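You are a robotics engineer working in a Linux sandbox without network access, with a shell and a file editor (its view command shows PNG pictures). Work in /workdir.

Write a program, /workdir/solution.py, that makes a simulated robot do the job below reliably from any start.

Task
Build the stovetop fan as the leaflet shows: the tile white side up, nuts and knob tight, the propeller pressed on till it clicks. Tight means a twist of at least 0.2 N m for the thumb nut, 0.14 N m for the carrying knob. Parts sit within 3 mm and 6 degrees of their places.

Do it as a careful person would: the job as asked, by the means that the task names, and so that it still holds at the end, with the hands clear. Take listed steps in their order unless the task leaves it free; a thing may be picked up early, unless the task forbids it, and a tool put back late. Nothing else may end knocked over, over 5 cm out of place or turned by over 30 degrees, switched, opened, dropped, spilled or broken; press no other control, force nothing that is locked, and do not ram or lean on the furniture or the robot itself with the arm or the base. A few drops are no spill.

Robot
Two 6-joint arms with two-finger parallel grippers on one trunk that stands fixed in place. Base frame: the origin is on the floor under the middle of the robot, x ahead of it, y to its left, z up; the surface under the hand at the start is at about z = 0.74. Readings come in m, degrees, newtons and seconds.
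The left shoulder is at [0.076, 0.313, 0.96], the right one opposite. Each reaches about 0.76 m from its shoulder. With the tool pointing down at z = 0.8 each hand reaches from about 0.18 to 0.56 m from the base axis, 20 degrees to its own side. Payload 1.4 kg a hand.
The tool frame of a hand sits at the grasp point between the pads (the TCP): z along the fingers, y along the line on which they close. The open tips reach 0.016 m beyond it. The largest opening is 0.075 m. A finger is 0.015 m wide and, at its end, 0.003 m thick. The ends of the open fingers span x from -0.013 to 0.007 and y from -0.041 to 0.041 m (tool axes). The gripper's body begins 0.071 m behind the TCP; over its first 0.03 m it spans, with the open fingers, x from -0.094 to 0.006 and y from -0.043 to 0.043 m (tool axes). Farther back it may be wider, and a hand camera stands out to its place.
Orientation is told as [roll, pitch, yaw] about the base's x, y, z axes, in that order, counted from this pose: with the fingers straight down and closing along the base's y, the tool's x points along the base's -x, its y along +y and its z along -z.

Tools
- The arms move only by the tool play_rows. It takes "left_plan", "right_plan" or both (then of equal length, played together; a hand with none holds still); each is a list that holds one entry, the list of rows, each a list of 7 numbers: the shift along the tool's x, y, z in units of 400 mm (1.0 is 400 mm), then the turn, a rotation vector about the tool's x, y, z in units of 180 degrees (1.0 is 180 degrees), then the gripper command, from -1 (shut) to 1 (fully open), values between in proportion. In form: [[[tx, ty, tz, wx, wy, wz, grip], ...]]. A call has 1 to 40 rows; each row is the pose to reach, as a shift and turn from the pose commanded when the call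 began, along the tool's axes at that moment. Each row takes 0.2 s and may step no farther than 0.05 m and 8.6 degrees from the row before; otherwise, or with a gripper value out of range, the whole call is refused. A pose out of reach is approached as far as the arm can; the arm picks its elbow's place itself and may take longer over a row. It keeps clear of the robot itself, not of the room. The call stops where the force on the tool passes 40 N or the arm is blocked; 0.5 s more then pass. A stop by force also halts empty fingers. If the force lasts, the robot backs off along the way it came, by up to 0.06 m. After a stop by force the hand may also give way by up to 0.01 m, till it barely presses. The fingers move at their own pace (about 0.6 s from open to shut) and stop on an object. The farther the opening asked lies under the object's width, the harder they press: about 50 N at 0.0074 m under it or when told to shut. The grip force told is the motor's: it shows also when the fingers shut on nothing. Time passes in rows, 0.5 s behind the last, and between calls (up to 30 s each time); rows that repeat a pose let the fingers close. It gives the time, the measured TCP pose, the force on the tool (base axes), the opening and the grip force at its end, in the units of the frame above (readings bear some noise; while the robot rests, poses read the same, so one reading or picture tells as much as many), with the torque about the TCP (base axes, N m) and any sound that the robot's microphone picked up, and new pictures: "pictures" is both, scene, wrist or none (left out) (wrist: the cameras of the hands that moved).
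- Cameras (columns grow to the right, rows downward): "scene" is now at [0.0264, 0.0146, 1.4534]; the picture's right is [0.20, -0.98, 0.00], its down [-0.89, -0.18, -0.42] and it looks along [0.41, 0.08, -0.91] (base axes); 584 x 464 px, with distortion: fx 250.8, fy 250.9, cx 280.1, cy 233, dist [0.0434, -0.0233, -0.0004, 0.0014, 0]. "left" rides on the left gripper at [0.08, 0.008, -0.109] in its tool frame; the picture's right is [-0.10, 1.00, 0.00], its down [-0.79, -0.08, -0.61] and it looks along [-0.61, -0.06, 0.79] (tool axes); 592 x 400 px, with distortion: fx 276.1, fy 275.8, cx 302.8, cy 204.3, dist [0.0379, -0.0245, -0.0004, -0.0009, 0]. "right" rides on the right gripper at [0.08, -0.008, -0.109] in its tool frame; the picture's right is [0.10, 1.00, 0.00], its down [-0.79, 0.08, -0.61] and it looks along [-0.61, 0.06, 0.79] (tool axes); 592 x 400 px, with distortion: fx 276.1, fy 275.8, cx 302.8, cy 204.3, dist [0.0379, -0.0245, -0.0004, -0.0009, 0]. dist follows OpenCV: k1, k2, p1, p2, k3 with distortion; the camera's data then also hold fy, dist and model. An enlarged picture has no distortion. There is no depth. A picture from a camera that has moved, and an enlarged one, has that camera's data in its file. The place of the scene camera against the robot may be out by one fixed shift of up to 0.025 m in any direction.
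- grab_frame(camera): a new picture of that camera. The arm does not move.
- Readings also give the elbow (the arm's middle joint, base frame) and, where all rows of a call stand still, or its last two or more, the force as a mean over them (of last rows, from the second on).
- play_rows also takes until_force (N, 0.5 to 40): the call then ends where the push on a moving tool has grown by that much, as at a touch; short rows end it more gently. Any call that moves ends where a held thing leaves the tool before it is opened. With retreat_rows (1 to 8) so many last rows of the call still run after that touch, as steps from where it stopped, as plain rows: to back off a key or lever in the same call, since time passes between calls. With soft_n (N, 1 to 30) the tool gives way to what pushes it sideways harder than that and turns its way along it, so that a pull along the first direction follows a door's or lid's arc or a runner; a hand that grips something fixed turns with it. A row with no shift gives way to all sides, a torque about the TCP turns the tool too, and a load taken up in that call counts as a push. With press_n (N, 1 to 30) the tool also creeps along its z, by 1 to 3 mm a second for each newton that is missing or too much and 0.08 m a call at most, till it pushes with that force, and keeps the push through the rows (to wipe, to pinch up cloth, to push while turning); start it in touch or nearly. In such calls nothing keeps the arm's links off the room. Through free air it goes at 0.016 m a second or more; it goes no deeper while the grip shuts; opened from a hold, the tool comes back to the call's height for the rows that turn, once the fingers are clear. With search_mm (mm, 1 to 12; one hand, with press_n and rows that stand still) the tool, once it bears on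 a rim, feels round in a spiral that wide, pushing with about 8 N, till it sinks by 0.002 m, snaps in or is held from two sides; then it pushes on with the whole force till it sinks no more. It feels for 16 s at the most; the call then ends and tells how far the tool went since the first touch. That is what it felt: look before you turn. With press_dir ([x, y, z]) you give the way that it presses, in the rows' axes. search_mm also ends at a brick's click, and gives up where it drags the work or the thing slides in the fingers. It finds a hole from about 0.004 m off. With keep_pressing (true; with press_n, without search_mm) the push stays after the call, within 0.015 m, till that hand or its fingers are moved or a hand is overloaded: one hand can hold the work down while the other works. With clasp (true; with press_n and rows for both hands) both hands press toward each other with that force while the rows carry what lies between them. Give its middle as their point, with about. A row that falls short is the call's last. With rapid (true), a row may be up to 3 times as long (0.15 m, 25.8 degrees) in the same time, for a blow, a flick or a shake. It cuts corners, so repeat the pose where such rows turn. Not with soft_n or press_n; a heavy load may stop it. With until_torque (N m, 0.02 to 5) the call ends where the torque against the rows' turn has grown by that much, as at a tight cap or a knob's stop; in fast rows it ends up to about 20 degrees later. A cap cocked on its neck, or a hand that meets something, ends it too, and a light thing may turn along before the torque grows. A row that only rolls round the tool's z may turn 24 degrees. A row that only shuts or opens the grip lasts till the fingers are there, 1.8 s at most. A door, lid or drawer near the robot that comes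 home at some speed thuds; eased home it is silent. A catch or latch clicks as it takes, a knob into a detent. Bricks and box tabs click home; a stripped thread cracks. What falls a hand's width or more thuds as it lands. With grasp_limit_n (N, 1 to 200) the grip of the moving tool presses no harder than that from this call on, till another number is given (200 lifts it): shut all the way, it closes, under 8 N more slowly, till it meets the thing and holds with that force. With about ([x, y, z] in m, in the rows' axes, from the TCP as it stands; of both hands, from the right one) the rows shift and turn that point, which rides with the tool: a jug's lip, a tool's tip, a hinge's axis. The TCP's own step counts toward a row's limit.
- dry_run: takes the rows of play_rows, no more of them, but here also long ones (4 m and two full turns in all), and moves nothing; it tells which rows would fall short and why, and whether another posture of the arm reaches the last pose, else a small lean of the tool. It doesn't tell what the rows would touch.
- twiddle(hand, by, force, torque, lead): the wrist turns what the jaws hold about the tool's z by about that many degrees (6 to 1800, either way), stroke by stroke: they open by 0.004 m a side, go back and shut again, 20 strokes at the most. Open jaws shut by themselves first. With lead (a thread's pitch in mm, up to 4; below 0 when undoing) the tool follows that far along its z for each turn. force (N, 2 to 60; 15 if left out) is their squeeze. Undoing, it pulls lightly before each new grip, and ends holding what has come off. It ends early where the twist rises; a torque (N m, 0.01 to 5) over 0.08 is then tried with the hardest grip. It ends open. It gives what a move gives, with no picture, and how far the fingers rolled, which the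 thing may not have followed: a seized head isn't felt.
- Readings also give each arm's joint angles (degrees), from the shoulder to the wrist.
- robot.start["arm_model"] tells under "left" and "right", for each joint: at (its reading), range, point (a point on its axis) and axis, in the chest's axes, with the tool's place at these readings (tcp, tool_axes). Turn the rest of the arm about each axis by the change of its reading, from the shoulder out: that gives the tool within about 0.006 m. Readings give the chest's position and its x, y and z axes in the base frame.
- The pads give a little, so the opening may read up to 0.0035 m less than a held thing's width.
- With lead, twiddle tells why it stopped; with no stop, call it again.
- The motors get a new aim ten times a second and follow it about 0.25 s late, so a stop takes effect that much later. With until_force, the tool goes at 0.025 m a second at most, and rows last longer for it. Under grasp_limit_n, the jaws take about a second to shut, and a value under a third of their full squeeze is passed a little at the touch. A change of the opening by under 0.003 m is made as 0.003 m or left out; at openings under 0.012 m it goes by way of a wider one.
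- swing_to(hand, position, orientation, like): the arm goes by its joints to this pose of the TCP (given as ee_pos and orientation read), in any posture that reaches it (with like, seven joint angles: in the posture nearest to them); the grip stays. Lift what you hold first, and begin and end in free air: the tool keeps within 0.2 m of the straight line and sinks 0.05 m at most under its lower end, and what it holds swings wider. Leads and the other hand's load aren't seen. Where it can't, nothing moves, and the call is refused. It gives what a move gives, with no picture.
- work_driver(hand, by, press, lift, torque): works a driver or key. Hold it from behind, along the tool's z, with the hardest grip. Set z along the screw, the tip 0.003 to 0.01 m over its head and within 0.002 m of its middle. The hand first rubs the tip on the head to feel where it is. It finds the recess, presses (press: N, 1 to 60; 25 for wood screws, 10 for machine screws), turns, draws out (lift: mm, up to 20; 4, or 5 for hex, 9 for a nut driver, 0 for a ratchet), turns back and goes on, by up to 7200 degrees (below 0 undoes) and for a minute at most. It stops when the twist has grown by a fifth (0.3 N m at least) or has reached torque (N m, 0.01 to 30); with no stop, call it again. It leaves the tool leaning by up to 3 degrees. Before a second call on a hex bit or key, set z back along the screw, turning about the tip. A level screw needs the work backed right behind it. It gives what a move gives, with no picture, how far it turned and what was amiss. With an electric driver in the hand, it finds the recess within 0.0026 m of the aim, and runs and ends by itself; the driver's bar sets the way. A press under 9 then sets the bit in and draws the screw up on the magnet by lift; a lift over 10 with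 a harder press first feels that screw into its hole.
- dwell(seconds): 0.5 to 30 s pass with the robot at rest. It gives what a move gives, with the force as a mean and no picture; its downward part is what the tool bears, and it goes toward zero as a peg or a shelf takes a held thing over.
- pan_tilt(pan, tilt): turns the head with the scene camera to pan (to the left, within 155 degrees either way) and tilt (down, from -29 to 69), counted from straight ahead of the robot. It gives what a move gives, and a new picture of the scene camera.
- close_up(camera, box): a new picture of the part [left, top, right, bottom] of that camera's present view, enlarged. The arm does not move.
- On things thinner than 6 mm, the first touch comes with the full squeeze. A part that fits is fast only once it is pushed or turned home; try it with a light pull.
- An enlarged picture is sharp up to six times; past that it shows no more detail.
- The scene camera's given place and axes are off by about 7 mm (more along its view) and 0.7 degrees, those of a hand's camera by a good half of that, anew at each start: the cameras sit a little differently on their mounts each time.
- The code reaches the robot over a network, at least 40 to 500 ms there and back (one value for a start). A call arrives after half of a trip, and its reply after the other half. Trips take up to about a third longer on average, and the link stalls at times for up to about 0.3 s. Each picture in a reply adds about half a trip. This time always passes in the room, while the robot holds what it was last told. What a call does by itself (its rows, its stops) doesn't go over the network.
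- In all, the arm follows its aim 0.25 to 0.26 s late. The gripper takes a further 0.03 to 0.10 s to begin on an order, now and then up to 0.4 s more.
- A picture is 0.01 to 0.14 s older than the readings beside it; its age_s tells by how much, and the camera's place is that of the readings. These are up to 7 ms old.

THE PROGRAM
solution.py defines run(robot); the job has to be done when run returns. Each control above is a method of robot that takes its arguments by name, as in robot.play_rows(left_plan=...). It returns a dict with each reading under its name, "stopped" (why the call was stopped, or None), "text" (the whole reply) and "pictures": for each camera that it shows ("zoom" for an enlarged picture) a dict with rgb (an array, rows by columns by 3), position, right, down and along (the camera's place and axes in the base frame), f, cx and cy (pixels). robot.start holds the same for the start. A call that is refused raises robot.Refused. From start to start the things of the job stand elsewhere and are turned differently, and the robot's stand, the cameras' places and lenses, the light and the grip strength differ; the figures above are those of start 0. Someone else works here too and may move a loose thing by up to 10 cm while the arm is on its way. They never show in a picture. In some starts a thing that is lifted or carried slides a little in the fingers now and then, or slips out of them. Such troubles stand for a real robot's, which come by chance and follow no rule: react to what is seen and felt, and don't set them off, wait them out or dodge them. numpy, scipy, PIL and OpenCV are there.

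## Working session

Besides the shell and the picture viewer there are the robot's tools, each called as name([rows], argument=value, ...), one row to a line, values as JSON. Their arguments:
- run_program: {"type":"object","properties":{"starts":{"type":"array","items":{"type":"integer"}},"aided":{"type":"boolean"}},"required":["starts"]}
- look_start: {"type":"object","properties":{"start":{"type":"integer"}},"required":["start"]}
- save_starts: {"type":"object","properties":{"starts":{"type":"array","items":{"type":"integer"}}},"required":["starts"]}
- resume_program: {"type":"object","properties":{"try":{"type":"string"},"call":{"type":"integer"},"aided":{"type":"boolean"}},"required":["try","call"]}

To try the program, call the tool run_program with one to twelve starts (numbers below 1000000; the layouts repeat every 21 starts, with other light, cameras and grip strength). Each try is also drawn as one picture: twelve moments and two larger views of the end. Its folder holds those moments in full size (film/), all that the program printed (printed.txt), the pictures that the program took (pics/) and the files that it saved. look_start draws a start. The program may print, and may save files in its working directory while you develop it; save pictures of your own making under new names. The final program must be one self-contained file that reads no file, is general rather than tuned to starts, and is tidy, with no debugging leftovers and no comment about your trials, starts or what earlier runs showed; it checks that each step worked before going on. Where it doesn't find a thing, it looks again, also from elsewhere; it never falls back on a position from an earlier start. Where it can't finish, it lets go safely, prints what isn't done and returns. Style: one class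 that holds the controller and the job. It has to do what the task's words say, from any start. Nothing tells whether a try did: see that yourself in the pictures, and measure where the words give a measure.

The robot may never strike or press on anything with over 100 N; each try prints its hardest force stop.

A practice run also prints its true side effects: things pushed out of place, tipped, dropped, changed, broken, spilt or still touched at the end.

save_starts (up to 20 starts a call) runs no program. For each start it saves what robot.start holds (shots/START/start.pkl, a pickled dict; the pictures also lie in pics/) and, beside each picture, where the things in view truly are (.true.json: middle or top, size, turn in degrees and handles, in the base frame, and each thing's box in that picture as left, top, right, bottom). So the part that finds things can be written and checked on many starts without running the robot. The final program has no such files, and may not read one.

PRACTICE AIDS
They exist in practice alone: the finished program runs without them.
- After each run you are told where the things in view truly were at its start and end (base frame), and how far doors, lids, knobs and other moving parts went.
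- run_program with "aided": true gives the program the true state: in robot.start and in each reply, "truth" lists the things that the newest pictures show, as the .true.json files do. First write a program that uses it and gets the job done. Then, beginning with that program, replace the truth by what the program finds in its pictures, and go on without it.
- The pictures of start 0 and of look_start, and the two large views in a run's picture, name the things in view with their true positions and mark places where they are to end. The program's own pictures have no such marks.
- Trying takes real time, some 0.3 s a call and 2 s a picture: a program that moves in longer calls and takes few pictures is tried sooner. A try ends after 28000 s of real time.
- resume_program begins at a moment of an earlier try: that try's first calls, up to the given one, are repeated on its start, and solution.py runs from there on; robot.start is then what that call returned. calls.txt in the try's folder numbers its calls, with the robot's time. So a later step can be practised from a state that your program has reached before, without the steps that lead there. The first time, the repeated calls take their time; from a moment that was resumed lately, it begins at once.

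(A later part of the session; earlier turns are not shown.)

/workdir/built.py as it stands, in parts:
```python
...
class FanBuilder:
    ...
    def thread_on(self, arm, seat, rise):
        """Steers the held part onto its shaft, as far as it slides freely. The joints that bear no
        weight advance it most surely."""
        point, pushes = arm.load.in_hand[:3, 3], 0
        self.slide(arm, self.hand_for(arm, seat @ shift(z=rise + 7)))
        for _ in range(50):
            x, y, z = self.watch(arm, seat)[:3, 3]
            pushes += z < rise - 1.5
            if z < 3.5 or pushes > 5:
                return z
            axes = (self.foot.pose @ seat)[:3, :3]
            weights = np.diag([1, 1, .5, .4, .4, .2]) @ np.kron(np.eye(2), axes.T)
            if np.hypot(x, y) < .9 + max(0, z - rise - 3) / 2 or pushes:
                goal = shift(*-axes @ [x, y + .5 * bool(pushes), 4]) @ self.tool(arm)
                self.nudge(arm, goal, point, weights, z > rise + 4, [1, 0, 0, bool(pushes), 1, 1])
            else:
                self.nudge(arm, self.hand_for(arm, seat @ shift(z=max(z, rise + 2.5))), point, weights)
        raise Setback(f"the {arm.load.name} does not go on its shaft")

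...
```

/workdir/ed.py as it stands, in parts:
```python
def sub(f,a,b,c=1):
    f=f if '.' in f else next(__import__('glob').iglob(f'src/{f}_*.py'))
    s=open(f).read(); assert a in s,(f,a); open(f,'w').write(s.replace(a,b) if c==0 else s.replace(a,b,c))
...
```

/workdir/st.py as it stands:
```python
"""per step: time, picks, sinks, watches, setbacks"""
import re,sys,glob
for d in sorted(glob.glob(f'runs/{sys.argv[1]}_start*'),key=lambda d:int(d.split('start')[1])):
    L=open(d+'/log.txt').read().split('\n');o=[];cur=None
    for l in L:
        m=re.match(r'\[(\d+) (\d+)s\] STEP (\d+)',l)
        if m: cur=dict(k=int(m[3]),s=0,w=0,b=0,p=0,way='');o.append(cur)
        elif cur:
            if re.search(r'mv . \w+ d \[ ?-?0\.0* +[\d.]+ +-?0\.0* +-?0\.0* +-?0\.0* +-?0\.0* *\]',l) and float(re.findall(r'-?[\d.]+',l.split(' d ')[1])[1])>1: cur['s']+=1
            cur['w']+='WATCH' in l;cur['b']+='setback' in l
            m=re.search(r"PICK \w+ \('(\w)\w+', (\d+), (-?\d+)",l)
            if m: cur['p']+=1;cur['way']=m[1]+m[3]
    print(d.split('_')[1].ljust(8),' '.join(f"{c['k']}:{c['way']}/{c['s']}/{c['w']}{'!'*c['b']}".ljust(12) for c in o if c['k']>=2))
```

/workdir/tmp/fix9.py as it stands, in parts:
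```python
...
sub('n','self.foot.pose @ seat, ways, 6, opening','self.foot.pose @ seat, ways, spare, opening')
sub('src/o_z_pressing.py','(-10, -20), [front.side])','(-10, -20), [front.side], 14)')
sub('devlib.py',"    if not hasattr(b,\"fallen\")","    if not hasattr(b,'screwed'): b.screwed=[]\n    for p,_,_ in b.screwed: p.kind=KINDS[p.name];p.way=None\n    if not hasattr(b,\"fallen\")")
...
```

```bash
cd /workdir; python3 - <<'E'
from ed import *
sub('src/o_z_pressing.py','[1, 0, 0, bool(pushes), 1, 1])','[1, 0, 0, 1, 1, 1])')
sub('src/o_z_pressing.py','''The joints that bear no
        weight advance it most surely.''','''The joints that bear little
        weight advance it most surely.''')
E
./mk.sh; OMP_NUM_THREADS=1 python3 mock.py 6 15 | cut -c1-250; cp -r src src_v7; ./mk.sh devlib.py dev_a.py; python3 -m pyflakes built.py 2>&1 | head
```

```text
15 r cpu26 gap(87, 'block6') clip(0, 'tile3', 'withdraw') nut:r180/0 >(460,-80) foo:l0/55 >(345,20) the:l255/0 >(340,240) spa:l165/50 >(540,80)
6 r cpu31 gap(85, 'foot1') clip(0, 'tile3', 'withdraw') nut:l240/20 >(340,-160) foo:r180/0 >(345,20) the:l240/0 >(380,240) til:l90/40 >(540,80) spa:l165/35 >(540,440) blo:l0/50 >(540,320) nut:l230/30 >(540,80) pro:r165/35 >(540,-160)
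python3.13: No module named pyflakes
```

run_program(starts=[24,28,33,36,38,18,20,34,27,21,23,25], aided=true)

```text
start 24: the program ran to its end; ended at 3322 s after 1516 calls; force stops 0; side effects: none; picture: runs/073_start24/film.png
truly, at the start (base frame, m): fan foot middle [0.617, -0.009, 0.791], turned 105.0 degrees; round thermometer middle [0.507, 0.334, 0.747], turned -176.0 degrees; thermo tile middle [0.439, -0.01, 0.745], turned -153.0 degrees; finned block middle [0.513, 0.18, 0.79], turned -85.0 degrees; fan motor middle [0.487, -0.082, 0.755], turned -97.0 degrees; insulating spacer middle [0.458, 0.406, 0.745], turned 68.0 degrees; insulating spacer middle [0.658, 0.314, 0.745], turned 132.0 degrees; thumb nut middle [0.361, -0.029, 0.747], turned 6.0 degrees; thumb nut middle [0.44, -0.381, 0.747], turned -153.0 degrees; carrying knob middle [0.597, 0.168, 0.754], turned -151.0 degrees; propeller middle [0.57, -0.27, 0.755], turned 83.0 degrees
truly, at the end (base frame, m): fan foot middle [0.334, -0.007, 0.791], turned -45.0 degrees; round thermometer middle [0.306, -0.035, 0.755], turned 158.0 degrees; thermo tile middle [0.347, 0.005, 0.819], turned -136.0 degrees; finned block middle [0.345, 0.003, 0.874], turned -46.0 degrees; fan motor middle [0.313, -0.028, 0.878], turned -46.0 degrees; insulating spacer middle [0.389, -0.037, 0.819], turned -88.0 degrees; insulating spacer middle [0.305, 0.049, 0.819], turned 73.0 degrees; thumb nut middle [0.305, 0.049, 0.838], turned -68.0 degrees; thumb nut middle [0.39, -0.037, 0.838], turned -45.0 degrees; carrying knob middle [0.348, 0.005, 0.93], turned 175.0 degrees; propeller middle [0.296, -0.045, 0.877], turned -16.0 degrees
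DONE

start 28: the program ran to its end; ended at 2433 s after 1485 calls; force stops 0; side effects: none; picture: runs/073_start28/film.png
truly, at the start (base frame, m): fan foot middle [0.452, 0.105, 0.791], turned 143.0 degrees; round thermometer middle [0.4, 0.456, 0.747], turned -134.0 degrees; thermo tile middle [0.301, 0.206, 0.745], turned 177.0 degrees; finned block middle [0.645, 0.198, 0.79], turned -134.0 degrees; fan motor middle [0.477, -0.047, 0.755], turned -91.0 degrees; insulating spacer middle [0.332, 0.455, 0.745], turned 70.0 degrees; insulating spacer middle [0.395, 0.237, 0.745], turned -168.0 degrees; thumb nut middle [0.661, 0.011, 0.747], turned 174.0 degrees; thumb nut middle [0.414, -0.036, 0.747], turned -51.0 degrees; carrying knob middle [0.558, 0.383, 0.754], turned 30.0 degrees; propeller middle [0.562, -0.187, 0.755], turned -77.0 degrees
truly, at the end (base frame, m): fan foot middle [0.331, 0.024, 0.791], turned -57.0 degrees; round thermometer middle [0.297, 0.002, 0.755], turned -146.0 degrees; thermo tile middle [0.345, 0.034, 0.819], turned 123.0 degrees; finned block middle [0.344, 0.032, 0.874], turned -57.0 degrees; fan motor middle [0.306, 0.008, 0.878], turned -57.0 degrees; insulating spacer middle [0.314, 0.085, 0.819], turned -21.0 degrees; insulating spacer middle [0.378, -0.016, 0.819], turned 54.0 degrees; thumb nut middle [0.379, -0.016, 0.838], turned -173.0 degrees; thumb nut middle [0.314, 0.085, 0.838], turned -81.0 degrees; carrying knob middle [0.347, 0.034, 0.93], turned -34.0 degrees; propeller middle [0.286, -0.005, 0.877], turned 156.0 degrees
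DONE

start 33: the program ran to its end; ended at 3136 s after 1773 calls; force stops 0; side effects: none; picture: runs/073_start33/film.png
truly, at the start (base frame, m): fan foot middle [0.562, 0.116, 0.791], turned 84.0 degrees; round thermometer middle [0.568, -0.069, 0.747], turned 101.0 degrees; thermo tile middle [0.444, 0.334, 0.745], turned 161.0 degrees; finned block middle [0.534, 0.302, 0.79], turned -79.0 degrees; fan motor middle [0.466, -0.032, 0.755], turned -64.0 degrees; insulating spacer middle [0.642, 0.437, 0.745], turned -53.0 degrees; insulating spacer middle [0.417, 0.047, 0.745], turned 29.0 degrees; thumb nut middle [0.39, -0.29, 0.747], turned 2.0 degrees; thumb nut middle [0.66, -0.119, 0.747], turned -58.0 degrees; carrying knob middle [0.573, 0.423, 0.754], turned -103.0 degrees; propeller middle [0.524, -0.252, 0.755], turned 163.0 degrees
truly, at the end (base frame, m): fan foot middle [0.332, 0.004, 0.791], turned -46.0 degrees; round thermometer middle [0.304, -0.023, 0.755], turned 136.0 degrees; finned block middle [0.343, 0.015, 0.874], turned -46.0 degrees; fan motor middle [0.311, -0.016, 0.878], turned -46.0 degrees; insulating spacer middle [0.303, 0.06, 0.819], turned -115.0 degrees; insulating spacer middle [0.386, -0.026, 0.819], turned -76.0 degrees; thumb nut middle [0.303, 0.06, 0.838], turned -28.0 degrees; thumb nut middle [0.387, -0.026, 0.838], turned -9.0 degrees; carrying knob middle [0.346, 0.017, 0.93], turned -158.0 degrees; propeller middle [0.294, -0.033, 0.877], turned -46.0 degrees
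DONE

start 36: the program ran to its end; ended at 3341 s after 2213 calls; force stops 0; side effects: none; picture: runs/073_start36/film.png
truly, at the start (base frame, m): fan foot middle [0.621, -0.046, 0.791], turned -55.0 degrees; round thermometer middle [0.41, 0.352, 0.747], turned 110.0 degrees; thermo tile middle [0.574, 0.322, 0.745], turned 85.0 degrees; finned block middle [0.536, 0.201, 0.79], turned -10.0 degrees; fan motor middle [0.475, -0.156, 0.755], turned -72.0 degrees; insulating spacer middle [0.413, 0.252, 0.745], turned -67.0 degrees; insulating spacer middle [0.702, 0.099, 0.745], turned -175.0 degrees; thumb nut middle [0.46, 0.077, 0.747], turned 57.0 degrees; thumb nut middle [0.354, -0.004, 0.747], turned -133.0 degrees; carrying knob middle [0.489, 0.408, 0.754], turned -44.0 degrees; propeller middle [0.581, -0.316, 0.755], turned -52.0 degrees
truly, at the end (base frame, m): fan foot middle [0.321, 0.011, 0.791], turned -43.0 degrees; round thermometer middle [0.294, -0.018, 0.755], turned 91.0 degrees; thermo tile middle [0.333, 0.024, 0.819], turned 47.0 degrees; finned block middle [0.331, 0.023, 0.874], turned -43.0 degrees; fan motor middle [0.301, -0.01, 0.878], turned -43.0 degrees; insulating spacer middle [0.377, -0.016, 0.819], turned 75.0 degrees; thumb nut middle [0.29, 0.065, 0.838], turned -39.0 degrees; thumb nut middle [0.378, -0.017, 0.838], turned -73.0 degrees; carrying knob middle [0.334, 0.025, 0.93], turned -98.0 degrees; propeller middle [0.284, -0.027, 0.877], turned 16.0 degrees
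DONE

start 38: the program ran to its end; ended at 2551 s after 1475 calls; force stops 0; side effects: none; picture: runs/073_start38/film.png
truly, at the start (base frame, m): fan foot middle [0.609, -0.14, 0.791], turned -100.0 degrees; round thermometer middle [0.416, 0.021, 0.747], turned 6.0 degrees; thermo tile middle [0.361, -0.102, 0.745], turned 52.0 degrees; finned block middle [0.632, 0.171, 0.79], turned 132.0 degrees; fan motor middle [0.476, -0.207, 0.755], turned -119.0 degrees; insulating spacer middle [0.489, 0.199, 0.745], turned 163.0 degrees; insulating spacer middle [0.655, 0.06, 0.745], turned -10.0 degrees; thumb nut middle [0.555, -0.021, 0.747], turned 4.0 degrees; thumb nut middle [0.389, -0.285, 0.747], turned -6.0 degrees; carrying knob middle [0.476, -0.015, 0.754], turned 62.0 degrees; propeller middle [0.538, -0.365, 0.755], turned -42.0 degrees
truly, at the end (base frame, m): fan foot middle [0.329, -0.009, 0.791], turned -44.0 degrees; round thermometer middle [0.302, -0.037, 0.755], turned -46.0 degrees; finned block middle [0.34, 0.003, 0.874], turned -44.0 degrees; fan motor middle [0.309, -0.029, 0.878], turned -44.0 degrees; insulating spacer middle [0.385, -0.036, 0.819], turned 82.0 degrees; thumb nut middle [0.298, 0.046, 0.838], turned -57.0 degrees; thumb nut middle [0.385, -0.037, 0.838], turned 84.0 degrees; carrying knob middle [0.342, 0.005, 0.93], turned 93.0 degrees; propeller middle [0.292, -0.047, 0.877], turned 136.0 degrees
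DONE

start 18: the program ran to its end; ended at 2475 s after 1426 calls; force stops 0; side effects: none; picture: runs/073_start18/film.png
truly, at the start (base frame, m): fan foot middle [0.627, -0.033, 0.791], turned 7.0 degrees; round thermometer middle [0.591, 0.318, 0.747], turned 136.0 degrees; thermo tile middle [0.444, 0.234, 0.745], turned -140.0 degrees; finned block middle [0.571, 0.162, 0.79], turned -67.0 degrees; fan motor middle [0.468, -0.042, 0.755], turned -52.0 degrees; insulating spacer middle [0.691, 0.262, 0.745], turned -103.0 degrees; insulating spacer middle [0.705, 0.171, 0.745], turned -102.0 degrees; thumb nut middle [0.506, 0.028, 0.747], turned 130.0 degrees; thumb nut middle [0.385, -0.018, 0.747], turned -160.0 degrees; carrying knob middle [0.351, 0.306, 0.754], turned -156.0 degrees; propeller middle [0.533, -0.253, 0.755], turned -57.0 degrees
truly, at the end (base frame, m): fan foot middle [0.339, -0.009, 0.791], turned -47.0 degrees; round thermometer middle [0.31, -0.036, 0.755], turned 165.0 degrees; thermo tile middle [0.352, 0.004, 0.819], turned 133.0 degrees; finned block middle [0.351, 0.001, 0.874], turned -48.0 degrees; fan motor middle [0.318, -0.029, 0.878], turned -48.0 degrees; insulating spacer middle [0.312, 0.048, 0.819], turned -150.0 degrees; thumb nut middle [0.312, 0.047, 0.838], turned 47.0 degrees; thumb nut middle [0.393, -0.041, 0.838], turned -118.0 degrees; carrying knob middle [0.353, 0.003, 0.93], turned 159.0 degrees; propeller middle [0.3, -0.045, 0.877], turned 170.0 degrees
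DONE

start 20: the program ran to its end; ended at 2739 s after 1550 calls; force stops 2, the hardest at 40 N; side effects: none; picture: runs/073_start20/film.png
truly, at the start (base frame, m): fan foot middle [0.566, 0.007, 0.791], turned -158.0 degrees; round thermometer middle [0.385, -0.064, 0.747], turned 10.0 degrees; thermo tile middle [0.329, 0.027, 0.745], turned 147.0 degrees; finned block middle [0.64, 0.249, 0.79], turned 134.0 degrees; fan motor middle [0.475, -0.16, 0.755], turned -65.0 degrees; insulating spacer middle [0.375, 0.193, 0.745], turned -164.0 degrees; insulating spacer middle [0.524, 0.341, 0.745], turned -89.0 degrees; thumb nut middle [0.693, -0.06, 0.747], turned 108.0 degrees; thumb nut middle [0.46, -0.264, 0.747], turned 73.0 degrees; carrying knob middle [0.39, 0.131, 0.754], turned -87.0 degrees; propeller middle [0.658, -0.275, 0.755], turned -113.0 degrees
truly, at the end (base frame, m): fan foot middle [0.347, 0.006, 0.791], turned -43.0 degrees; round thermometer middle [0.319, -0.022, 0.755], turned 17.0 degrees; thermo tile middle [0.359, 0.02, 0.819], turned 137.0 degrees; finned block middle [0.357, 0.017, 0.874], turned -44.0 degrees; fan motor middle [0.326, -0.015, 0.878], turned -44.0 degrees; insulating spacer middle [0.402, -0.021, 0.819], turned 75.0 degrees; insulating spacer middle [0.316, 0.062, 0.819], turned 155.0 degrees; thumb nut middle [0.403, -0.022, 0.838], turned 178.0 degrees; thumb nut middle [0.316, 0.061, 0.838], turned 33.0 degrees; carrying knob middle [0.359, 0.02, 0.93], turned 125.0 degrees; propeller middle [0.309, -0.032, 0.877], turned 136.0 degrees
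DONE

start 34: the program ran to its end; ended at 2750 s after 1507 calls; force stops 0; side effects: none; picture: runs/073_start34/film.png
truly, at the start (base frame, m): fan foot middle [0.372, -0.067, 0.791], turned 86.0 degrees; round thermometer middle [0.626, 0.093, 0.747], turned 111.0 degrees; thermo tile middle [0.491, 0.346, 0.745], turned 55.0 degrees; finned block middle [0.712, 0.339, 0.79], turned -179.0 degrees; fan motor middle [0.516, -0.147, 0.755], turned -99.0 degrees; insulating spacer middle [0.611, 0.018, 0.745], turned -23.0 degrees; insulating spacer middle [0.534, 0.084, 0.745], turned 42.0 degrees; thumb nut middle [0.358, -0.439, 0.747], turned 71.0 degrees; thumb nut middle [0.372, -0.264, 0.747], turned -118.0 degrees; carrying knob middle [0.678, -0.097, 0.754], turned 126.0 degrees; propeller middle [0.554, -0.27, 0.755], turned 4.0 degrees
truly, at the end (base frame, m): fan foot middle [0.328, 0.0, 0.791], turned -44.0 degrees; round thermometer middle [0.3, -0.028, 0.755], turned 92.0 degrees; thermo tile middle [0.34, 0.014, 0.819], turned 46.0 degrees; finned block middle [0.34, 0.011, 0.874], turned -45.0 degrees; fan motor middle [0.308, -0.021, 0.878], turned -45.0 degrees; insulating spacer middle [0.298, 0.055, 0.819], turned -35.0 degrees; insulating spacer middle [0.384, -0.028, 0.819], turned 24.0 degrees; thumb nut middle [0.384, -0.029, 0.838], turned -165.0 degrees; thumb nut middle [0.298, 0.056, 0.838], turned -151.0 degrees; carrying knob middle [0.342, 0.013, 0.93], turned -171.0 degrees; propeller middle [0.291, -0.038, 0.877], turned 135.0 degrees
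DONE

start 27: the program ran to its end; ended at 2602 s after 1545 calls; force stops 0; side effects: none; picture: runs/073_start27/film.png
truly, at the start (base frame, m): fan foot middle [0.365, -0.003, 0.791], turned 159.0 degrees; round thermometer middle [0.517, 0.303, 0.747], turned 62.0 degrees; thermo tile middle [0.617, 0.027, 0.745], turned -136.0 degrees; finned block middle [0.695, 0.317, 0.79], turned 33.0 degrees; fan motor middle [0.463, -0.163, 0.755], turned -72.0 degrees; insulating spacer middle [0.64, 0.452, 0.745], turned -147.0 degrees; insulating spacer middle [0.327, 0.401, 0.745], turned 71.0 degrees; thumb nut middle [0.61, 0.159, 0.747], turned 111.0 degrees; thumb nut middle [0.32, -0.134, 0.747], turned 79.0 degrees; carrying knob middle [0.448, 0.253, 0.754], turned -140.0 degrees; propeller middle [0.625, -0.155, 0.755], turned -146.0 degrees
truly, at the end (base frame, m): fan foot middle [0.334, -0.002, 0.791], turned -47.0 degrees; round thermometer middle [0.305, -0.028, 0.755], turned 7.0 degrees; thermo tile middle [0.347, 0.011, 0.819], turned -137.0 degrees; finned block middle [0.344, 0.009, 0.874], turned -47.0 degrees; fan motor middle [0.312, -0.021, 0.878], turned -47.0 degrees; insulating spacer middle [0.306, 0.055, 0.819], turned -102.0 degrees; insulating spacer middle [0.388, -0.033, 0.819], turned -91.0 degrees; thumb nut middle [0.388, -0.033, 0.838], turned 83.0 degrees; thumb nut middle [0.307, 0.055, 0.838], turned 42.0 degrees; carrying knob middle [0.347, 0.011, 0.93], turned -171.0 degrees; propeller middle [0.294, -0.038, 0.877], turned -47.0 degrees
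DONE

start 21: the program ran to its end; ended at 3287 s after 1941 calls; force stops 0; side effects: none; picture: runs/073_start21/film.png
truly, at the start (base frame, m): fan foot middle [0.605, 0.02, 0.791], turned -178.0 degrees; round thermometer middle [0.696, 0.173, 0.747], turned -50.0 degrees; thermo tile middle [0.322, 0.418, 0.745], turned -35.0 degrees; finned block middle [0.577, 0.395, 0.79], turned 45.0 degrees; fan motor middle [0.361, 0.083, 0.755], turned -63.0 degrees; insulating spacer middle [0.545, 0.228, 0.745], turned -2.0 degrees; insulating spacer middle [0.414, 0.299, 0.745], turned -24.0 degrees; thumb nut middle [0.404, -0.087, 0.747], turned 116.0 degrees; thumb nut middle [0.371, -0.225, 0.747], turned -102.0 degrees; propeller middle [0.512, -0.232, 0.755], turned -3.0 degrees
truly, at the end (base frame, m): fan foot middle [0.338, -0.009, 0.791], turned -46.0 degrees; round thermometer middle [0.31, -0.036, 0.755], turned -121.0 degrees; thermo tile middle [0.351, 0.004, 0.819], turned -136.0 degrees; finned block middle [0.35, 0.001, 0.874], turned -46.0 degrees; fan motor middle [0.318, -0.03, 0.878], turned -46.0 degrees; insulating spacer middle [0.393, -0.039, 0.819], turned -41.0 degrees; insulating spacer middle [0.31, 0.048, 0.819], turned -67.0 degrees; thumb nut middle [0.31, 0.047, 0.838], turned 57.0 degrees; thumb nut middle [0.393, -0.039, 0.838], turned -21.0 degrees; carrying knob middle [0.352, 0.004, 0.93], turned 155.0 degrees; propeller middle [0.301, -0.047, 0.877], turned 134.0 degrees
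DONE

start 23: the program ran to its end; ended at 2794 s after 1689 calls; force stops 0; side effects: none; picture: runs/073_start23/film.png
truly, at the start (base frame, m): fan foot middle [0.356, -0.014, 0.791], turned 142.0 degrees; round thermometer middle [0.756, 0.263, 0.747], turned 29.0 degrees; thermo tile middle [0.461, 0.175, 0.745], turned -151.0 degrees; finned block middle [0.615, 0.036, 0.79], turned -1.0 degrees; fan motor middle [0.551, -0.128, 0.755], turned -112.0 degrees; insulating spacer middle [0.395, 0.201, 0.745], turned 48.0 degrees; insulating spacer middle [0.622, 0.267, 0.745], turned 167.0 degrees; thumb nut middle [0.389, -0.324, 0.747], turned -48.0 degrees; thumb nut middle [0.409, -0.166, 0.747], turned -136.0 degrees; carrying knob middle [0.342, 0.163, 0.754], turned -82.0 degrees; propeller middle [0.576, -0.281, 0.755], turned -107.0 degrees
truly, at the end (base frame, m): fan foot middle [0.339, 0.004, 0.791], turned -42.0 degrees; round thermometer middle [0.312, -0.026, 0.755], turned -21.0 degrees; thermo tile middle [0.351, 0.018, 0.819], turned 138.0 degrees; finned block middle [0.349, 0.015, 0.874], turned -42.0 degrees; fan motor middle [0.319, -0.018, 0.878], turned -42.0 degrees; insulating spacer middle [0.396, -0.021, 0.819], turned -76.0 degrees; thumb nut middle [0.396, -0.022, 0.838], turned 58.0 degrees; thumb nut middle [0.307, 0.058, 0.838], turned 172.0 degrees; carrying knob middle [0.351, 0.017, 0.93], turned 144.0 degrees; propeller middle [0.303, -0.036, 0.877], turned 156.0 degrees
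DONE

start 25: the program ran to its end; ended at 2328 s after 1367 calls; force stops 0; side effects: none; picture: runs/073_start25/film.png
truly, at the start (base frame, m): fan foot middle [0.456, 0.001, 0.791], turned -179.0 degrees; round thermometer middle [0.489, 0.153, 0.747], turned 2.0 degrees; thermo tile middle [0.633, 0.342, 0.745], turned 94.0 degrees; finned block middle [0.636, 0.094, 0.79], turned 56.0 degrees; fan motor middle [0.601, -0.06, 0.755], turned -95.0 degrees; insulating spacer middle [0.514, 0.382, 0.745], turned -63.0 degrees; insulating spacer middle [0.435, 0.259, 0.745], turned -33.0 degrees; thumb nut middle [0.283, -0.239, 0.747], turned 164.0 degrees; thumb nut middle [0.376, -0.226, 0.747], turned -164.0 degrees; carrying knob middle [0.54, 0.217, 0.754], turned -149.0 degrees; propeller middle [0.547, -0.236, 0.755], turned -109.0 degrees
truly, at the end (base frame, m): fan foot middle [0.364, 0.038, 0.791], turned 143.0 degrees; round thermometer middle [0.387, 0.069, 0.755], turned 149.0 degrees; thermo tile middle [0.353, 0.023, 0.819], turned -127.0 degrees; finned block middle [0.354, 0.026, 0.874], turned 144.0 degrees; fan motor middle [0.381, 0.062, 0.878], turned 144.0 degrees; insulating spacer middle [0.401, -0.013, 0.819], turned 137.0 degrees; insulating spacer middle [0.305, 0.059, 0.819], turned 23.0 degrees; thumb nut middle [0.305, 0.059, 0.838], turned -5.0 degrees; thumb nut middle [0.401, -0.013, 0.838], turned -27.0 degrees; carrying knob middle [0.352, 0.024, 0.93], turned 5.0 degrees; propeller middle [0.395, 0.081, 0.877], turned -6.0 degrees
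DONE
```

```bash
cd /workdir; python3 st.py 073; grep -hE "setback" runs/073_start*/log.txt /dev/null -H | sed 's/runs.073_//;s/.log.txt//' | cut -c1-220; grep -E "STEP|TRUE" runs/073_start25/log.txt | cut -c1-110
```

```text
start18  2:r40/1/8!   3:l0/1/9     4:l10/1/8    5:l10/1/6    6:l20/1/12   7:r30/1/6    8:r30/1/8    9:/0/0       10:l10/1/7   11:r40/1/8   12:r-10/0/17 13:/0/0     
start20  2:r35/1/9    3:l10/1/8    4:l0/1/7     5:l0/1/7     6:l20/1/9    7:r30/1/6    8:r30/1/6    9:/0/0       10:l10/1/6   11:r40/1/13  12:r-10/0/8  13:/0/0!    
start21  2:r40/1/8    3:l0/1/10    4:l0/1/11    5:l0/1/11    6:l20/1/7    7:r30/1/5    8:r30/1/8    9:/0/0       10:l10/1/10  11:r40/1/9   12:r-10/0/90! 13:/0/0     
start23  2:r35/1/8!   3:l0/1/8     4:l0/1/9     5:l10/1/7    6:l20/1/9    7:r30/1/7    8:r30/1/8    9:/0/0       10:r10/2/11! 11:r40/1/7   12:r-10/0/9  13:/0/0     
start24  2:r40/1/9    3:r0/1/11    4:l0/1/6     5:l10/1/10   6:l10/1/7    7:r30/1/5    8:r30/1/7    9:/0/0       10:l10/1/8   11:r40/1/14  12:r-10/0/26 13:/0/0     
start25  2:r40/1/8    3:l0/1/15    4:l0/1/6     5:l0/1/6     6:l20/1/10   7:r30/1/6    8:r30/1/6    9:/0/0       10:l10/1/8   11:r40/1/12  12:r-10/0/7  13:/0/0!    
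start27  2:r35/1/8!   3:l20/1/8    4:l0/1/8     5:l0/1/8     6:l10/1/10   7:r30/1/6    8:r40/1/6    9:/0/0       10:l10/1/5   11:r40/1/14  12:r-10/0/19 13:/0/0     
start28  2:r40/1/11   3:l0/1/12    4:l0/1/7     5:l0/1/10    6:l20/1/11   7:r30/1/11   8:r30/1/5    9:/0/0       10:l10/1/7   11:r40/1/11  12:r-10/0/10 13:/0/0     
start33  2:r35/1/8    3:l0/2/23!   4:l0/1/8     5:l20/1/7    6:l10/1/9    7:r30/1/6    8:r40/1/8    9:/0/0       10:l10/1/9   11:r40/1/14  12:r-10/0/57! 13:/0/0     
start34  2:r35/1/10!!! 3:l0/1/13    4:l20/1/9    5:l20/1/11   6:l0/1/7     7:r30/1/5    8:r30/1/7    9:/0/0       10:l10/1/8   11:r40/1/9   12:r-10/0/18 13:/0/0     
start36  2:r35/1/9    3:l20/1/16   4:l0/1/6     5:l20/1/7    6:l10/1/11   7:r30/1/7    8:r30/1/7    9:/0/0       10:l10/1/6   11:r40/2/17! 12:r-20/0/113!! 13:/0/0     
start38  2:r35/1/9    3:r0/1/12    4:l0/1/6     5:l20/1/7    6:l0/1/10!   7:r30/1/7    8:r30/1/7    9:/0/0       10:l10/1/11  11:r40/1/13  12:r-10/0/8  13:/0/0     
start18:[172 328s] setback: the thermometer is not where it seemed to be @ attempt/<lambda>/fit/make_ready/examine
start20:[48 112s] setback: the right arm was stopped: stopped in row 5 (right hand): the force on the tool passed its limit at 40 N (the readings are from after the stop); the commanded pose is now the measured one @ cal
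start20:[154 268s] setback: the left arm was stopped: stopped in row 7 (left hand): the held thing left the tool; the commanded pose is now the measured one @ hop/put/slide/follow/follow/insist
start20:[1449 2610s] setback: the right arm was stopped: stopped in row 40 (right hand): the force on the tool passed its limit at 40 N (the readings are from after the stop); the commanded pose is now the measured one @
start21:[1535 2769s] setback: the propeller does not go on its shaft @ attempt/propeller/fit/press_on/thread_on
start23:[118 211s] setback: the right arm was stopped: stopped in row 8 (right hand): the held thing left the tool; the commanded pose is now the measured one @ pick/pick/slide/follow/follow/insist
start23:[243 441s] setback: the right arm was stopped: stopped in row 6 (right hand): the held thing left the tool; the commanded pose is now the measured one @ pick/pick/slide/follow/follow/insist
start23:[1050 1800s] setback: the knob does not sit in its place @ attempt/<lambda>/fit/confirm
start25:[1259 2156s] setback: the fan does not show @ attempt/<lambda>/retighten/screw_down/look_at_fan
start27:[159 307s] setback: the thermometer is not where it was @ lean_in/bring/fetch/pick/pick/approach
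start33:[298 568s] setback: the tile does not sit in its place @ attempt/<lambda>/fit/confirm
start33:[1564 2790s] setback: the propeller does not go on its shaft @ attempt/propeller/fit/press_on/thread_on
start34:[125 276s] setback: the thermometer is not where it seemed to be @ attempt/<lambda>/fit/make_ready/examine
start34:[165 348s] setback: the thermometer is not where it seemed to be @ attempt/<lambda>/fit/make_ready/examine
start34:[203 407s] setback: no hand can reach the thermometer @ tip_over/fetch/hop/make_reachable
start36:[126 227s] setback: the left arm was stopped: stopped in row 7 (left hand): the held thing left the tool; the commanded pose is now the measured one @ pick/pick/slide/follow/follow/insist
start36:[1187 2293s] setback: the right arm was stopped: stopped in row 7 (right hand): the held thing left the tool; the commanded pose is now the measured one @ pick/pick/slide/follow/follow/insist
start36:[1644 2722s] setback: the propeller does not go on its shaft @ attempt/propeller/fit/press_on/thread_on
start36:[1992 3020s] setback: the propeller does not go on its shaft @ attempt/propeller/fit/press_on/thread_on
start38:[452 693s] setback: the left arm was stopped: stopped in row 6 (left hand): the held thing left the tool; the commanded pose is now the measured one @ pick/pick/slide/follow/follow/insist
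[0 0s] STEP 0 finding the parts cpu 1
[70 114s] TRUE finding the parts [0.456, 0.001, 0.791] -179.0 
[70 114s] STEP 1 the foot cpu 56
[105 212s] TRUE the foot [0.334, 0.007, 0.791] -45.0 
[105 212s] STEP 2 the thermometer cpu 73
[173 311s] TRUE the thermometer [0.334, 0.007, 0.791] -45.0 therm 1,-58,15 y1 t0
[173 311s] STEP 3 the tile cpu 90
[257 397s] TRUE the tile [0.334, 0.007, 0.791] -45.0 therm 1,-59,15 y2 t0 | tile 0,-0,79 y90 t0
[257 397s] STEP 4 the first spacer cpu 100
[298 447s] TRUE the first spacer [0.334, 0.007, 0.791] -45.0 therm 1,-59,15 y2 t0 | tile 0,-0,79 y90 t0 | spac
[298 447s] STEP 5 the second spacer cpu 105
[336 490s] TRUE the second spacer [0.334, 0.007, 0.791] -45.0 therm 1,-59,15 y2 t0 | tile 0,-0,79 y90 t0 | spa
[336 490s] STEP 6 the finned block cpu 112
[424 591s] TRUE the finned block [0.334, 0.007, 0.791] -45.0 therm 1,-59,15 y2 t0 | tile 0,-0,79 y90 t0 | bloc
[424 591s] STEP 7 the first thumb nut cpu 126
[587 981s] TRUE the first thumb nut [0.331, 0.008, 0.791] -46.0 therm 1,-58,15 y2 t0 | tile -0,-0,79 y90 t0 | 
[587 981s] STEP 8 the second thumb nut cpu 145
[782 1401s] TRUE the second thumb nut [0.332, 0.011, 0.791] -45.0 therm 0,-57,15 y5 t0 | tile -1,-1,79 y91 t0 
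[782 1401s] STEP 9 the check of the first nut cpu 166
[807 1434s] TRUE the check of the first nut [0.332, 0.011, 0.791] -45.0 therm -1,-57,15 y4 t0 | tile -1,-1,79 
[807 1434s] STEP 10 the knob cpu 169
[1006 1829s] TRUE the knob [0.334, 0.011, 0.791] -48.0 therm -0,-57,15 y4 t0 | tile -0,-1,79 y90 t0 | block 1,
[1006 1829s] STEP 11 the motor cpu 187
[1066 1896s] TRUE the motor [0.334, 0.011, 0.791] -48.0 therm -0,-57,15 y4 t0 | tile -0,-1,79 y90 t0 | block 1
[1066 1896s] STEP 12 the propeller cpu 196
[1186 2061s] TRUE the propeller [0.368, 0.014, 0.791] -12.0 therm 0,-57,15 y5 t0 | tile 0,-0,79 y91 t0 | block
[1186 2061s] STEP 13 the last check of the nuts cpu 223
[1361 2317s] TRUE the last check of the nuts [0.364, 0.038, 0.791] 143.0 therm 0,-57,15 y6 t0 | tile -0,0,79 y
[1367 2328s] TRUE end [0.364, 0.038, 0.791] 143.0 therm 0,-57,15 y6 t0 | tile -0,0,79 y90 t0 | block 1,-3,134 
```

```bash
cd /workdir; sed -n '/STEP 13/,$p' runs/073_start25/log.txt | grep -vE "^\S+ \S+     mv.*XXX" | cut -c1-200 | head -60
```

```text
[1186 2061s] STEP 13 the last check of the nuts cpu 223
[1186 2061s] RETIGHTEN
[1188 2070s]     mv r  d [  4.8  39.5 -63.4  36.4 -10.2 -30.1] err [-0.13 -0.47  0.09  0.3   0.09  0.78] mm [-0.8 -1.9  2.9] F [-1.3 -1.2 -0.5] sag [ 0.1  0.3  0.6 -0.2  0.1 -0. ]
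[1190 2070s]   fit fan q=0.73 at [373.98  35.87 740.66] yaw -10.9 tilt 1.4 d [-1.62  4.63  1.57  1.04 -0.08  0.92]
[1190 2070s]   fit fan q=0.73 at [373.98  35.85 740.66] yaw -10.8 tilt 1.4 d [-1.61  4.6   1.6   1.36  0.27  0.93]
[1191 2075s]     mv r  d [  0.3  -0.4  12.4 -12.8  -0.8  -1.4] err [-0.13 -0.05 -0.36  0.23 -0.02  0.  ] mm [ 1.2 -0.1  2. ] F [0.2 0.6 0.2] sag [ 0.1  0.3  0.6 -0.2  0.1 -0. ]
[1193 2075s]   fit fan q=0.70 at [372.46  30.67 740.05] yaw -11.2 tilt 0.7 d [-0.52 -5.38 -0.48 -1.01  0.29 -0.32]
[1194 2077s]     mv r  d [0.  0.  0.5 0.  0.5 1.5] err [ 0.04 -0.17 -0.23 -0.18  0.09 -0.07] mm [1.4 1.4 2.5] F [-0.4  0.  -0.3] sag [ 0.1  0.3  0.6 -0.2  0.1 -0. ]
[1196 2077s]   fit fan q=0.74 at [373.86  30.62 739.89] yaw -11.6 tilt 0.4 d [ 1.39  0.22 -0.15  0.08 -0.47 -0.39]
[1197 2079s]     mv r  d [ 0.   0.   0.5  0.   0.  -0.2] err [ 0.04 -0.09 -0.4  -0.03 -0.06 -0.07] mm [1.2 1.8 2.7] F [ 0.4  0.5 -0.4] sag [ 0.1  0.3  0.6 -0.2  0.1 -0. ]
[1199 2079s]   fit fan q=0.74 at [373.88  30.8  740.07] yaw -11.6 tilt 0.4 d [-0.01  0.18  0.18  0.   -0.09 -0.06]
[1200 2080s]     mv r  d [0.  0.  0.5 0.  0.  0. ] err [-0.02 -0.06 -0.37 -0.09 -0.02 -0.03] mm [1.6 1.5 2.3] F [-0.9 -1.3 -0.9] sag [ 0.1  0.3  0.6 -0.2  0.1 -0. ]
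[1202 2080s]   fit fan q=0.74 at [373.39  30.96 740.17] yaw -11.5 tilt 0.5 d [-0.51  0.06  0.1   0.05  0.18  0.1 ]
[1203 2082s]     mv r  d [0.  0.  0.5 0.  0.  0.1] err [-0.01 -0.06 -0.36 -0.09 -0.02  0.13] mm [1.4 1.5 2.3] F [-0.2 -0.5  0. ] sag [ 0.1  0.3  0.6 -0.2  0.1 -0. ]
[1205 2082s]   fit fan q=0.73 at [373.87  30.9  739.88] yaw -11.6 tilt 0.4 d [ 0.48  0.04 -0.29 -0.04 -0.1  -0.05]
[1207 2089s]     mv r  d [ 3.6 -8.4 12.9 -7.9 12.8 34.9] err [-0.32  0.13 -0.25  0.37 -0.64 -1.28] mm [ 0.8 -1.4  0.1] F [ 0.2 -1.1  0.1] sag [ 0.1  0.3  0.6 -0.2  0.1 -0. ]
[1210 2094s]     mv r  d [ -0.  -1. -10.  11.   0.   0.] err [-0.11  0.06 -0.22  0.46 -0.06 -0.1 ] mm [-0.1 -1.2  0.4] F [ 0.6  0.  -0.6] sag [ 0.   0.3  0.5 -0.1  0.1 -0.1]
[1212 2094s]   fit fan q=0.67 at [343.57  15.52 740.65] yaw -44.3 tilt 1.0 d [ 1.89 -6.68  0.76 -0.97  0.29  0.54]
[1212 2094s]   fit fan q=0.67 at [343.6   15.5  740.65] yaw -44.3 tilt 1.0 d [ 1.93 -6.68  0.76 -0.97  0.28  0.5 ]
[1214 2104s]     mv r  d [ 13.4  19.3 -10.1  12.3  -0.9 -72.3] err [-0.1  -0.   -0.34  0.14 -0.01 -0.02] mm [1.1 0.5 1.4] F [ 0.3  0.9 -0.5] sag [ 0.   0.3  0.3 -0.   0.1 -0.1]
[1216 2104s]   fit fan q=0.73 at [346.4   16.66 741.87] yaw -44.4 tilt 0.5 d [ 1.18  2.76  1.28  1.41 -0.1  -0.09]
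[1216 2104s]   fit fan q=0.73 at [346.41  16.65 741.87] yaw -44.4 tilt 0.5 d [ 1.21  2.78  1.22  0.44  0.18 -0.09]
[1217 2107s]     mv r  d [ 0.2 -0.6  6.3 -6.9  0.6  0.2] err [-0.06  0.41 -0.17 -0.09 -0.21  0.13] mm [ 0.   0.4 -2.5] F [ 0.4  0.7 -0.6] sag [ 0.   0.3  0.3 -0.   0.1 -0.1]
[1219 2107s]   fit fan q=0.73 at [346.85  17.4  742.51] yaw -44.4 tilt 0.8 d [-0.21  0.85  0.63  0.36 -0.12  0.02]
[1220 2109s]     mv r  d [ 0.   0.  -0.7  0.8  0.2  0.6] err [-0.1  -0.07 -0.27  0.07 -0.12  0.12] mm [0.8 0.8 1.5] F [2.  1.8 1. ] sag [ 0.   0.3  0.3 -0.   0.1 -0.1]
[1222 2109s]   fit fan q=0.70 at [346.45  17.15 742.25] yaw -44.3 tilt 0.7 d [-0.11 -0.46 -0.26 -0.12  0.15  0.09]
[1223 2111s]     mv r  d [ 0.   0.   0.4  0.   0.  -0.8] err [-0.01 -0.05 -0.2  -0.07  0.07  0.06] mm [0.9 1.1 1.2] F [-0.5 -1.6 -0.5] sag [ 0.   0.3  0.3 -0.   0.1 -0.1]
[1225 2111s]   fit fan q=0.67 at [346.44  16.79 742.05] yaw -44.3 tilt 0.6 d [ 0.25 -0.27 -0.19 -0.1  -0.03 -0.01]
[1226 2113s]     mv r  d [ 0.   0.   0.4  0.   0.  -0.2] err [-0.11 -0.11  0.05 -0.18 -0.01 -0.01] mm [1.  0.1 0.5] F [-1.  -0.5 -0.4] sag [ 0.   0.3  0.3 -0.   0.1 -0.1]
[1228 2113s]   fit fan q=0.70 at [347.48  16.62 742.02] yaw -44.4 tilt 0.7 d [ 0.87  0.6  -0.03  0.13 -0.03 -0.15]
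[1230 2116s]     mv r  d [-0.5  1.9 -3.1  0.7  0.3 14.4] err [ 0.01 -0.22 -0.1   0.19 -0.29 -0.14] mm [-0.7  0.6  1.9] F [ 0.7  1.2 -0.6] sag [ 0.   0.3  0.3 -0.   0.1 -0.1]
[1232 2116s]   fit fan q=0.70 at [346.18  16.06 742.  ] yaw -44.1 tilt 0.5 d [-0.54 -1.31 -0.01 -0.31  0.09  0.34]
[1233 2119s]     mv r  d [  1.   -5.8  10.5  -4.3   0.1 -34.1] err [-0.13  0.24 -0.09 -0.14 -0.1   0.07] mm [ 0.8  0.1 -1.4] F [ 1.2  1.4 -0.8] sag [ 0.   0.3  0.3 -0.   0.1 -0.1]
[1235 2119s]   fit fan q=0.69 at [346.39  17.47 741.74] yaw -44.8 tilt 0.8 d [-0.84  1.16 -0.28  0.29  0.1  -0.75]
[1241 2126s] TIGHTEN right 8 (0.43,) 0.47 T [0.44 0.49] fan [346.39  17.47] -44.8 hand [  0.56  -0.34   1.67 -33.66]
[1242 2128s]     mv r  d [ 0.  -1.4 -3.5  4.9  0.   0. ] err [-0.14 -0.09  0.44 -0.25 -0.01 -0.05] mm [ 0.4 -1.5 -1.2] F [-0.6 -1.8 -1.1] sag [-0.1  0.2  0.5 -0.1  0.1 -0.1]
[1245 2142s]     mv r  d [-27.5  -0.3   0.9  -1.3  -0.1 166.1] err [-0.11  0.29 -0.47  0.25 -0.1   0.13] mm [1.2 0.2 0.1] F [ 0.4 -0.1  0.1] sag [-0.1  0.4  0.2  0.   0.1 -0. ]
[1247 2142s]   fit fan q=0.77 at [342.4   20.65 740.98] yaw -43.9 tilt 1.0 d [-5.06 -0.56 -0.78 -0.84  0.68  0.92]
[1247 2142s]   fit fan q=0.77 at [342.44  20.62 740.98] yaw -43.9 tilt 1.0 d [-5.02 -0.55 -0.76 -0.15  1.01  0.91]
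[1248 2145s]     mv r  d [ 0.5  2.4  1.5 -3.2 -0.5 -0.7] err [ 0.02  0.05 -0.01 -0.02 -0.17 -0.13] mm [-0.5  0.5 -0.2] F [-0.1 -1.3 -0.5] sag [-0.1  0.4  0.2  0.   0.1 -0. ]
[1250 2145s]   fit fan q=0.69 at [343.04  21.02 741.39] yaw -43.8 tilt 1.0 d [ 0.15  0.71  0.41  0.28 -0.04  0.08]
[1252 2148s]     mv r  d [-0.1 -2.8  4.6 -2.   0.2 14.8] err [ 0.01  0.23 -0.12 -0.1  -0.19 -0.17] mm [ 0.   0.8 -1. ] F [1.6 1.2 0.4] sag [-0.1  0.4  0.2  0.   0.1 -0. ]
[1254 2148s]   fit fan q=0.59 at [343.85  21.87 741.21] yaw -43.8 tilt 1.4 d [-0.01  1.17 -0.18  0.22  0.34  0.  ]
[1257 2156s] RUN_DOWN right 8 (1,) 0.33 T [0.4] fan [343.85  21.87] -43.8 hand [ 5.77 -6.37 -1.85 -3.19]
[1259 2156s]   fit fan q=0.18 at [346.99  19.98 741.65] yaw -47.7 tilt 0.9 d [ 3.57  0.82  0.51 -0.42 -0.47 -3.83]
[1259 2156s]   fit fan q=0.22 at [333.29  17.13 733.79] yaw -34.5 tilt 0.7 d [ -4.32 -10.73  -7.43  -0.33  -0.65   9.37]
[1259 2156s] setback: the fan does not show @ attempt/<lambda>/retighten/screw_down/look_at_fan
[1263 2163s]     mv r  d [-0.1 -2.2 -5.8  7.9  0.  -0.1] err [ 0.11 -0.22  0.54 -0.62  0.01 -0.08] mm [-0.4  0.7 -0.8] F [-0.1 -0.1  0.2] sag [-0.1  0.3  0.4 -0.2  0.1 -0. ]
[1264 2169s]     mv r  d [-94.2 -46.8  42.7  -6.2   2.6 -89.5] err [ 0.29  0.33 -0.03 -0.13  0.02  0.83] mm [ 1.8  0.3 -1. ] F [ 0.9 -0.6 -0.4] sag [-0.1  0.5  0.4 -0.2  0.1 -0. ]
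[1273 2169s]   fit fan q=0.26 at [334.53  24.97 746.15] yaw -43.7 tilt 2.4 d [-8.98 -4.19  4.76  1.98 -0.93  0.15]
[1274 2169s]   fit fan q=0.38 at [351.22  34.23 735.58] yaw -67.1 tilt 0.7 d [-48.1  -35.8   -4.42  -0.39  -0.74 116.94]
[1275 2169s]   fit fan q=0.53 at [357.42  38.52 740.79] yaw 111.1 tilt 1.2 d [ 46.63  -8.48   0.79  -0.93  -0.9  -64.91]
[1275 2169s] RETIGHTEN
[1277 2192s]     mv l  d [104.9  36.  -42.7   9.5  19.1  64.7] err [ 0.05  0.53  0.25  0.38 -0.76 -0.74] mm [-3.9  0.5 -4.9] F [-0.3  0.4 -0.3] sag [-0.  -0.1  0.4 -0.1  0.1 -0.3]
[1279 2192s]   fit fan q=0.59 at [356.24  38.12 739.65] yaw 111.9 tilt 1.0 d [ 0.03  1.24 -1.13  1.26  0.88  0.81]
[1279 2192s]   fit fan q=0.59 at [356.35  38.19 739.69] yaw 111.9 tilt 1.0 d [ 0.09  1.12 -1.09  0.91 -0.32  0.77]
[1280 2197s]     mv l  d [ -1.3  -0.5  11.2 -12.3  -0.6   0.5] err [ 0.19  0.4  -0.36  0.2  -0.25  0.66] mm [-0.7 -2.4 -1.1] F [ 0.4  0.4 -0.1] sag [-0.  -0.1  0.4 -0.1  0.1 -0.3]
[1282 2197s]   fit fan q=0.49 at [356.58  37.36 739.86] yaw 111.4 tilt 0.7 d [-0.86  0.1   0.17 -0.26  0.08 -0.44]
[1283 2199s]     mv l  d [ 0.   0.  -0.2  0.   0.3 -2.7] err [ 0.18 -0.03  0.17  0.02 -0.14  0.39] mm [-1.7 -0.9 -0.7] F [-1.8  2.1 -0.5] sag [-0.  -0.1  0.4 -0.1  0.1 -0.3]
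[1285 2199s]   fit fan q=0.51 at [355.46  36.78 739.89] yaw 111.4 tilt 0.8 d [-0.13  1.25  0.02  0.06 -0.05 -0.04]
```

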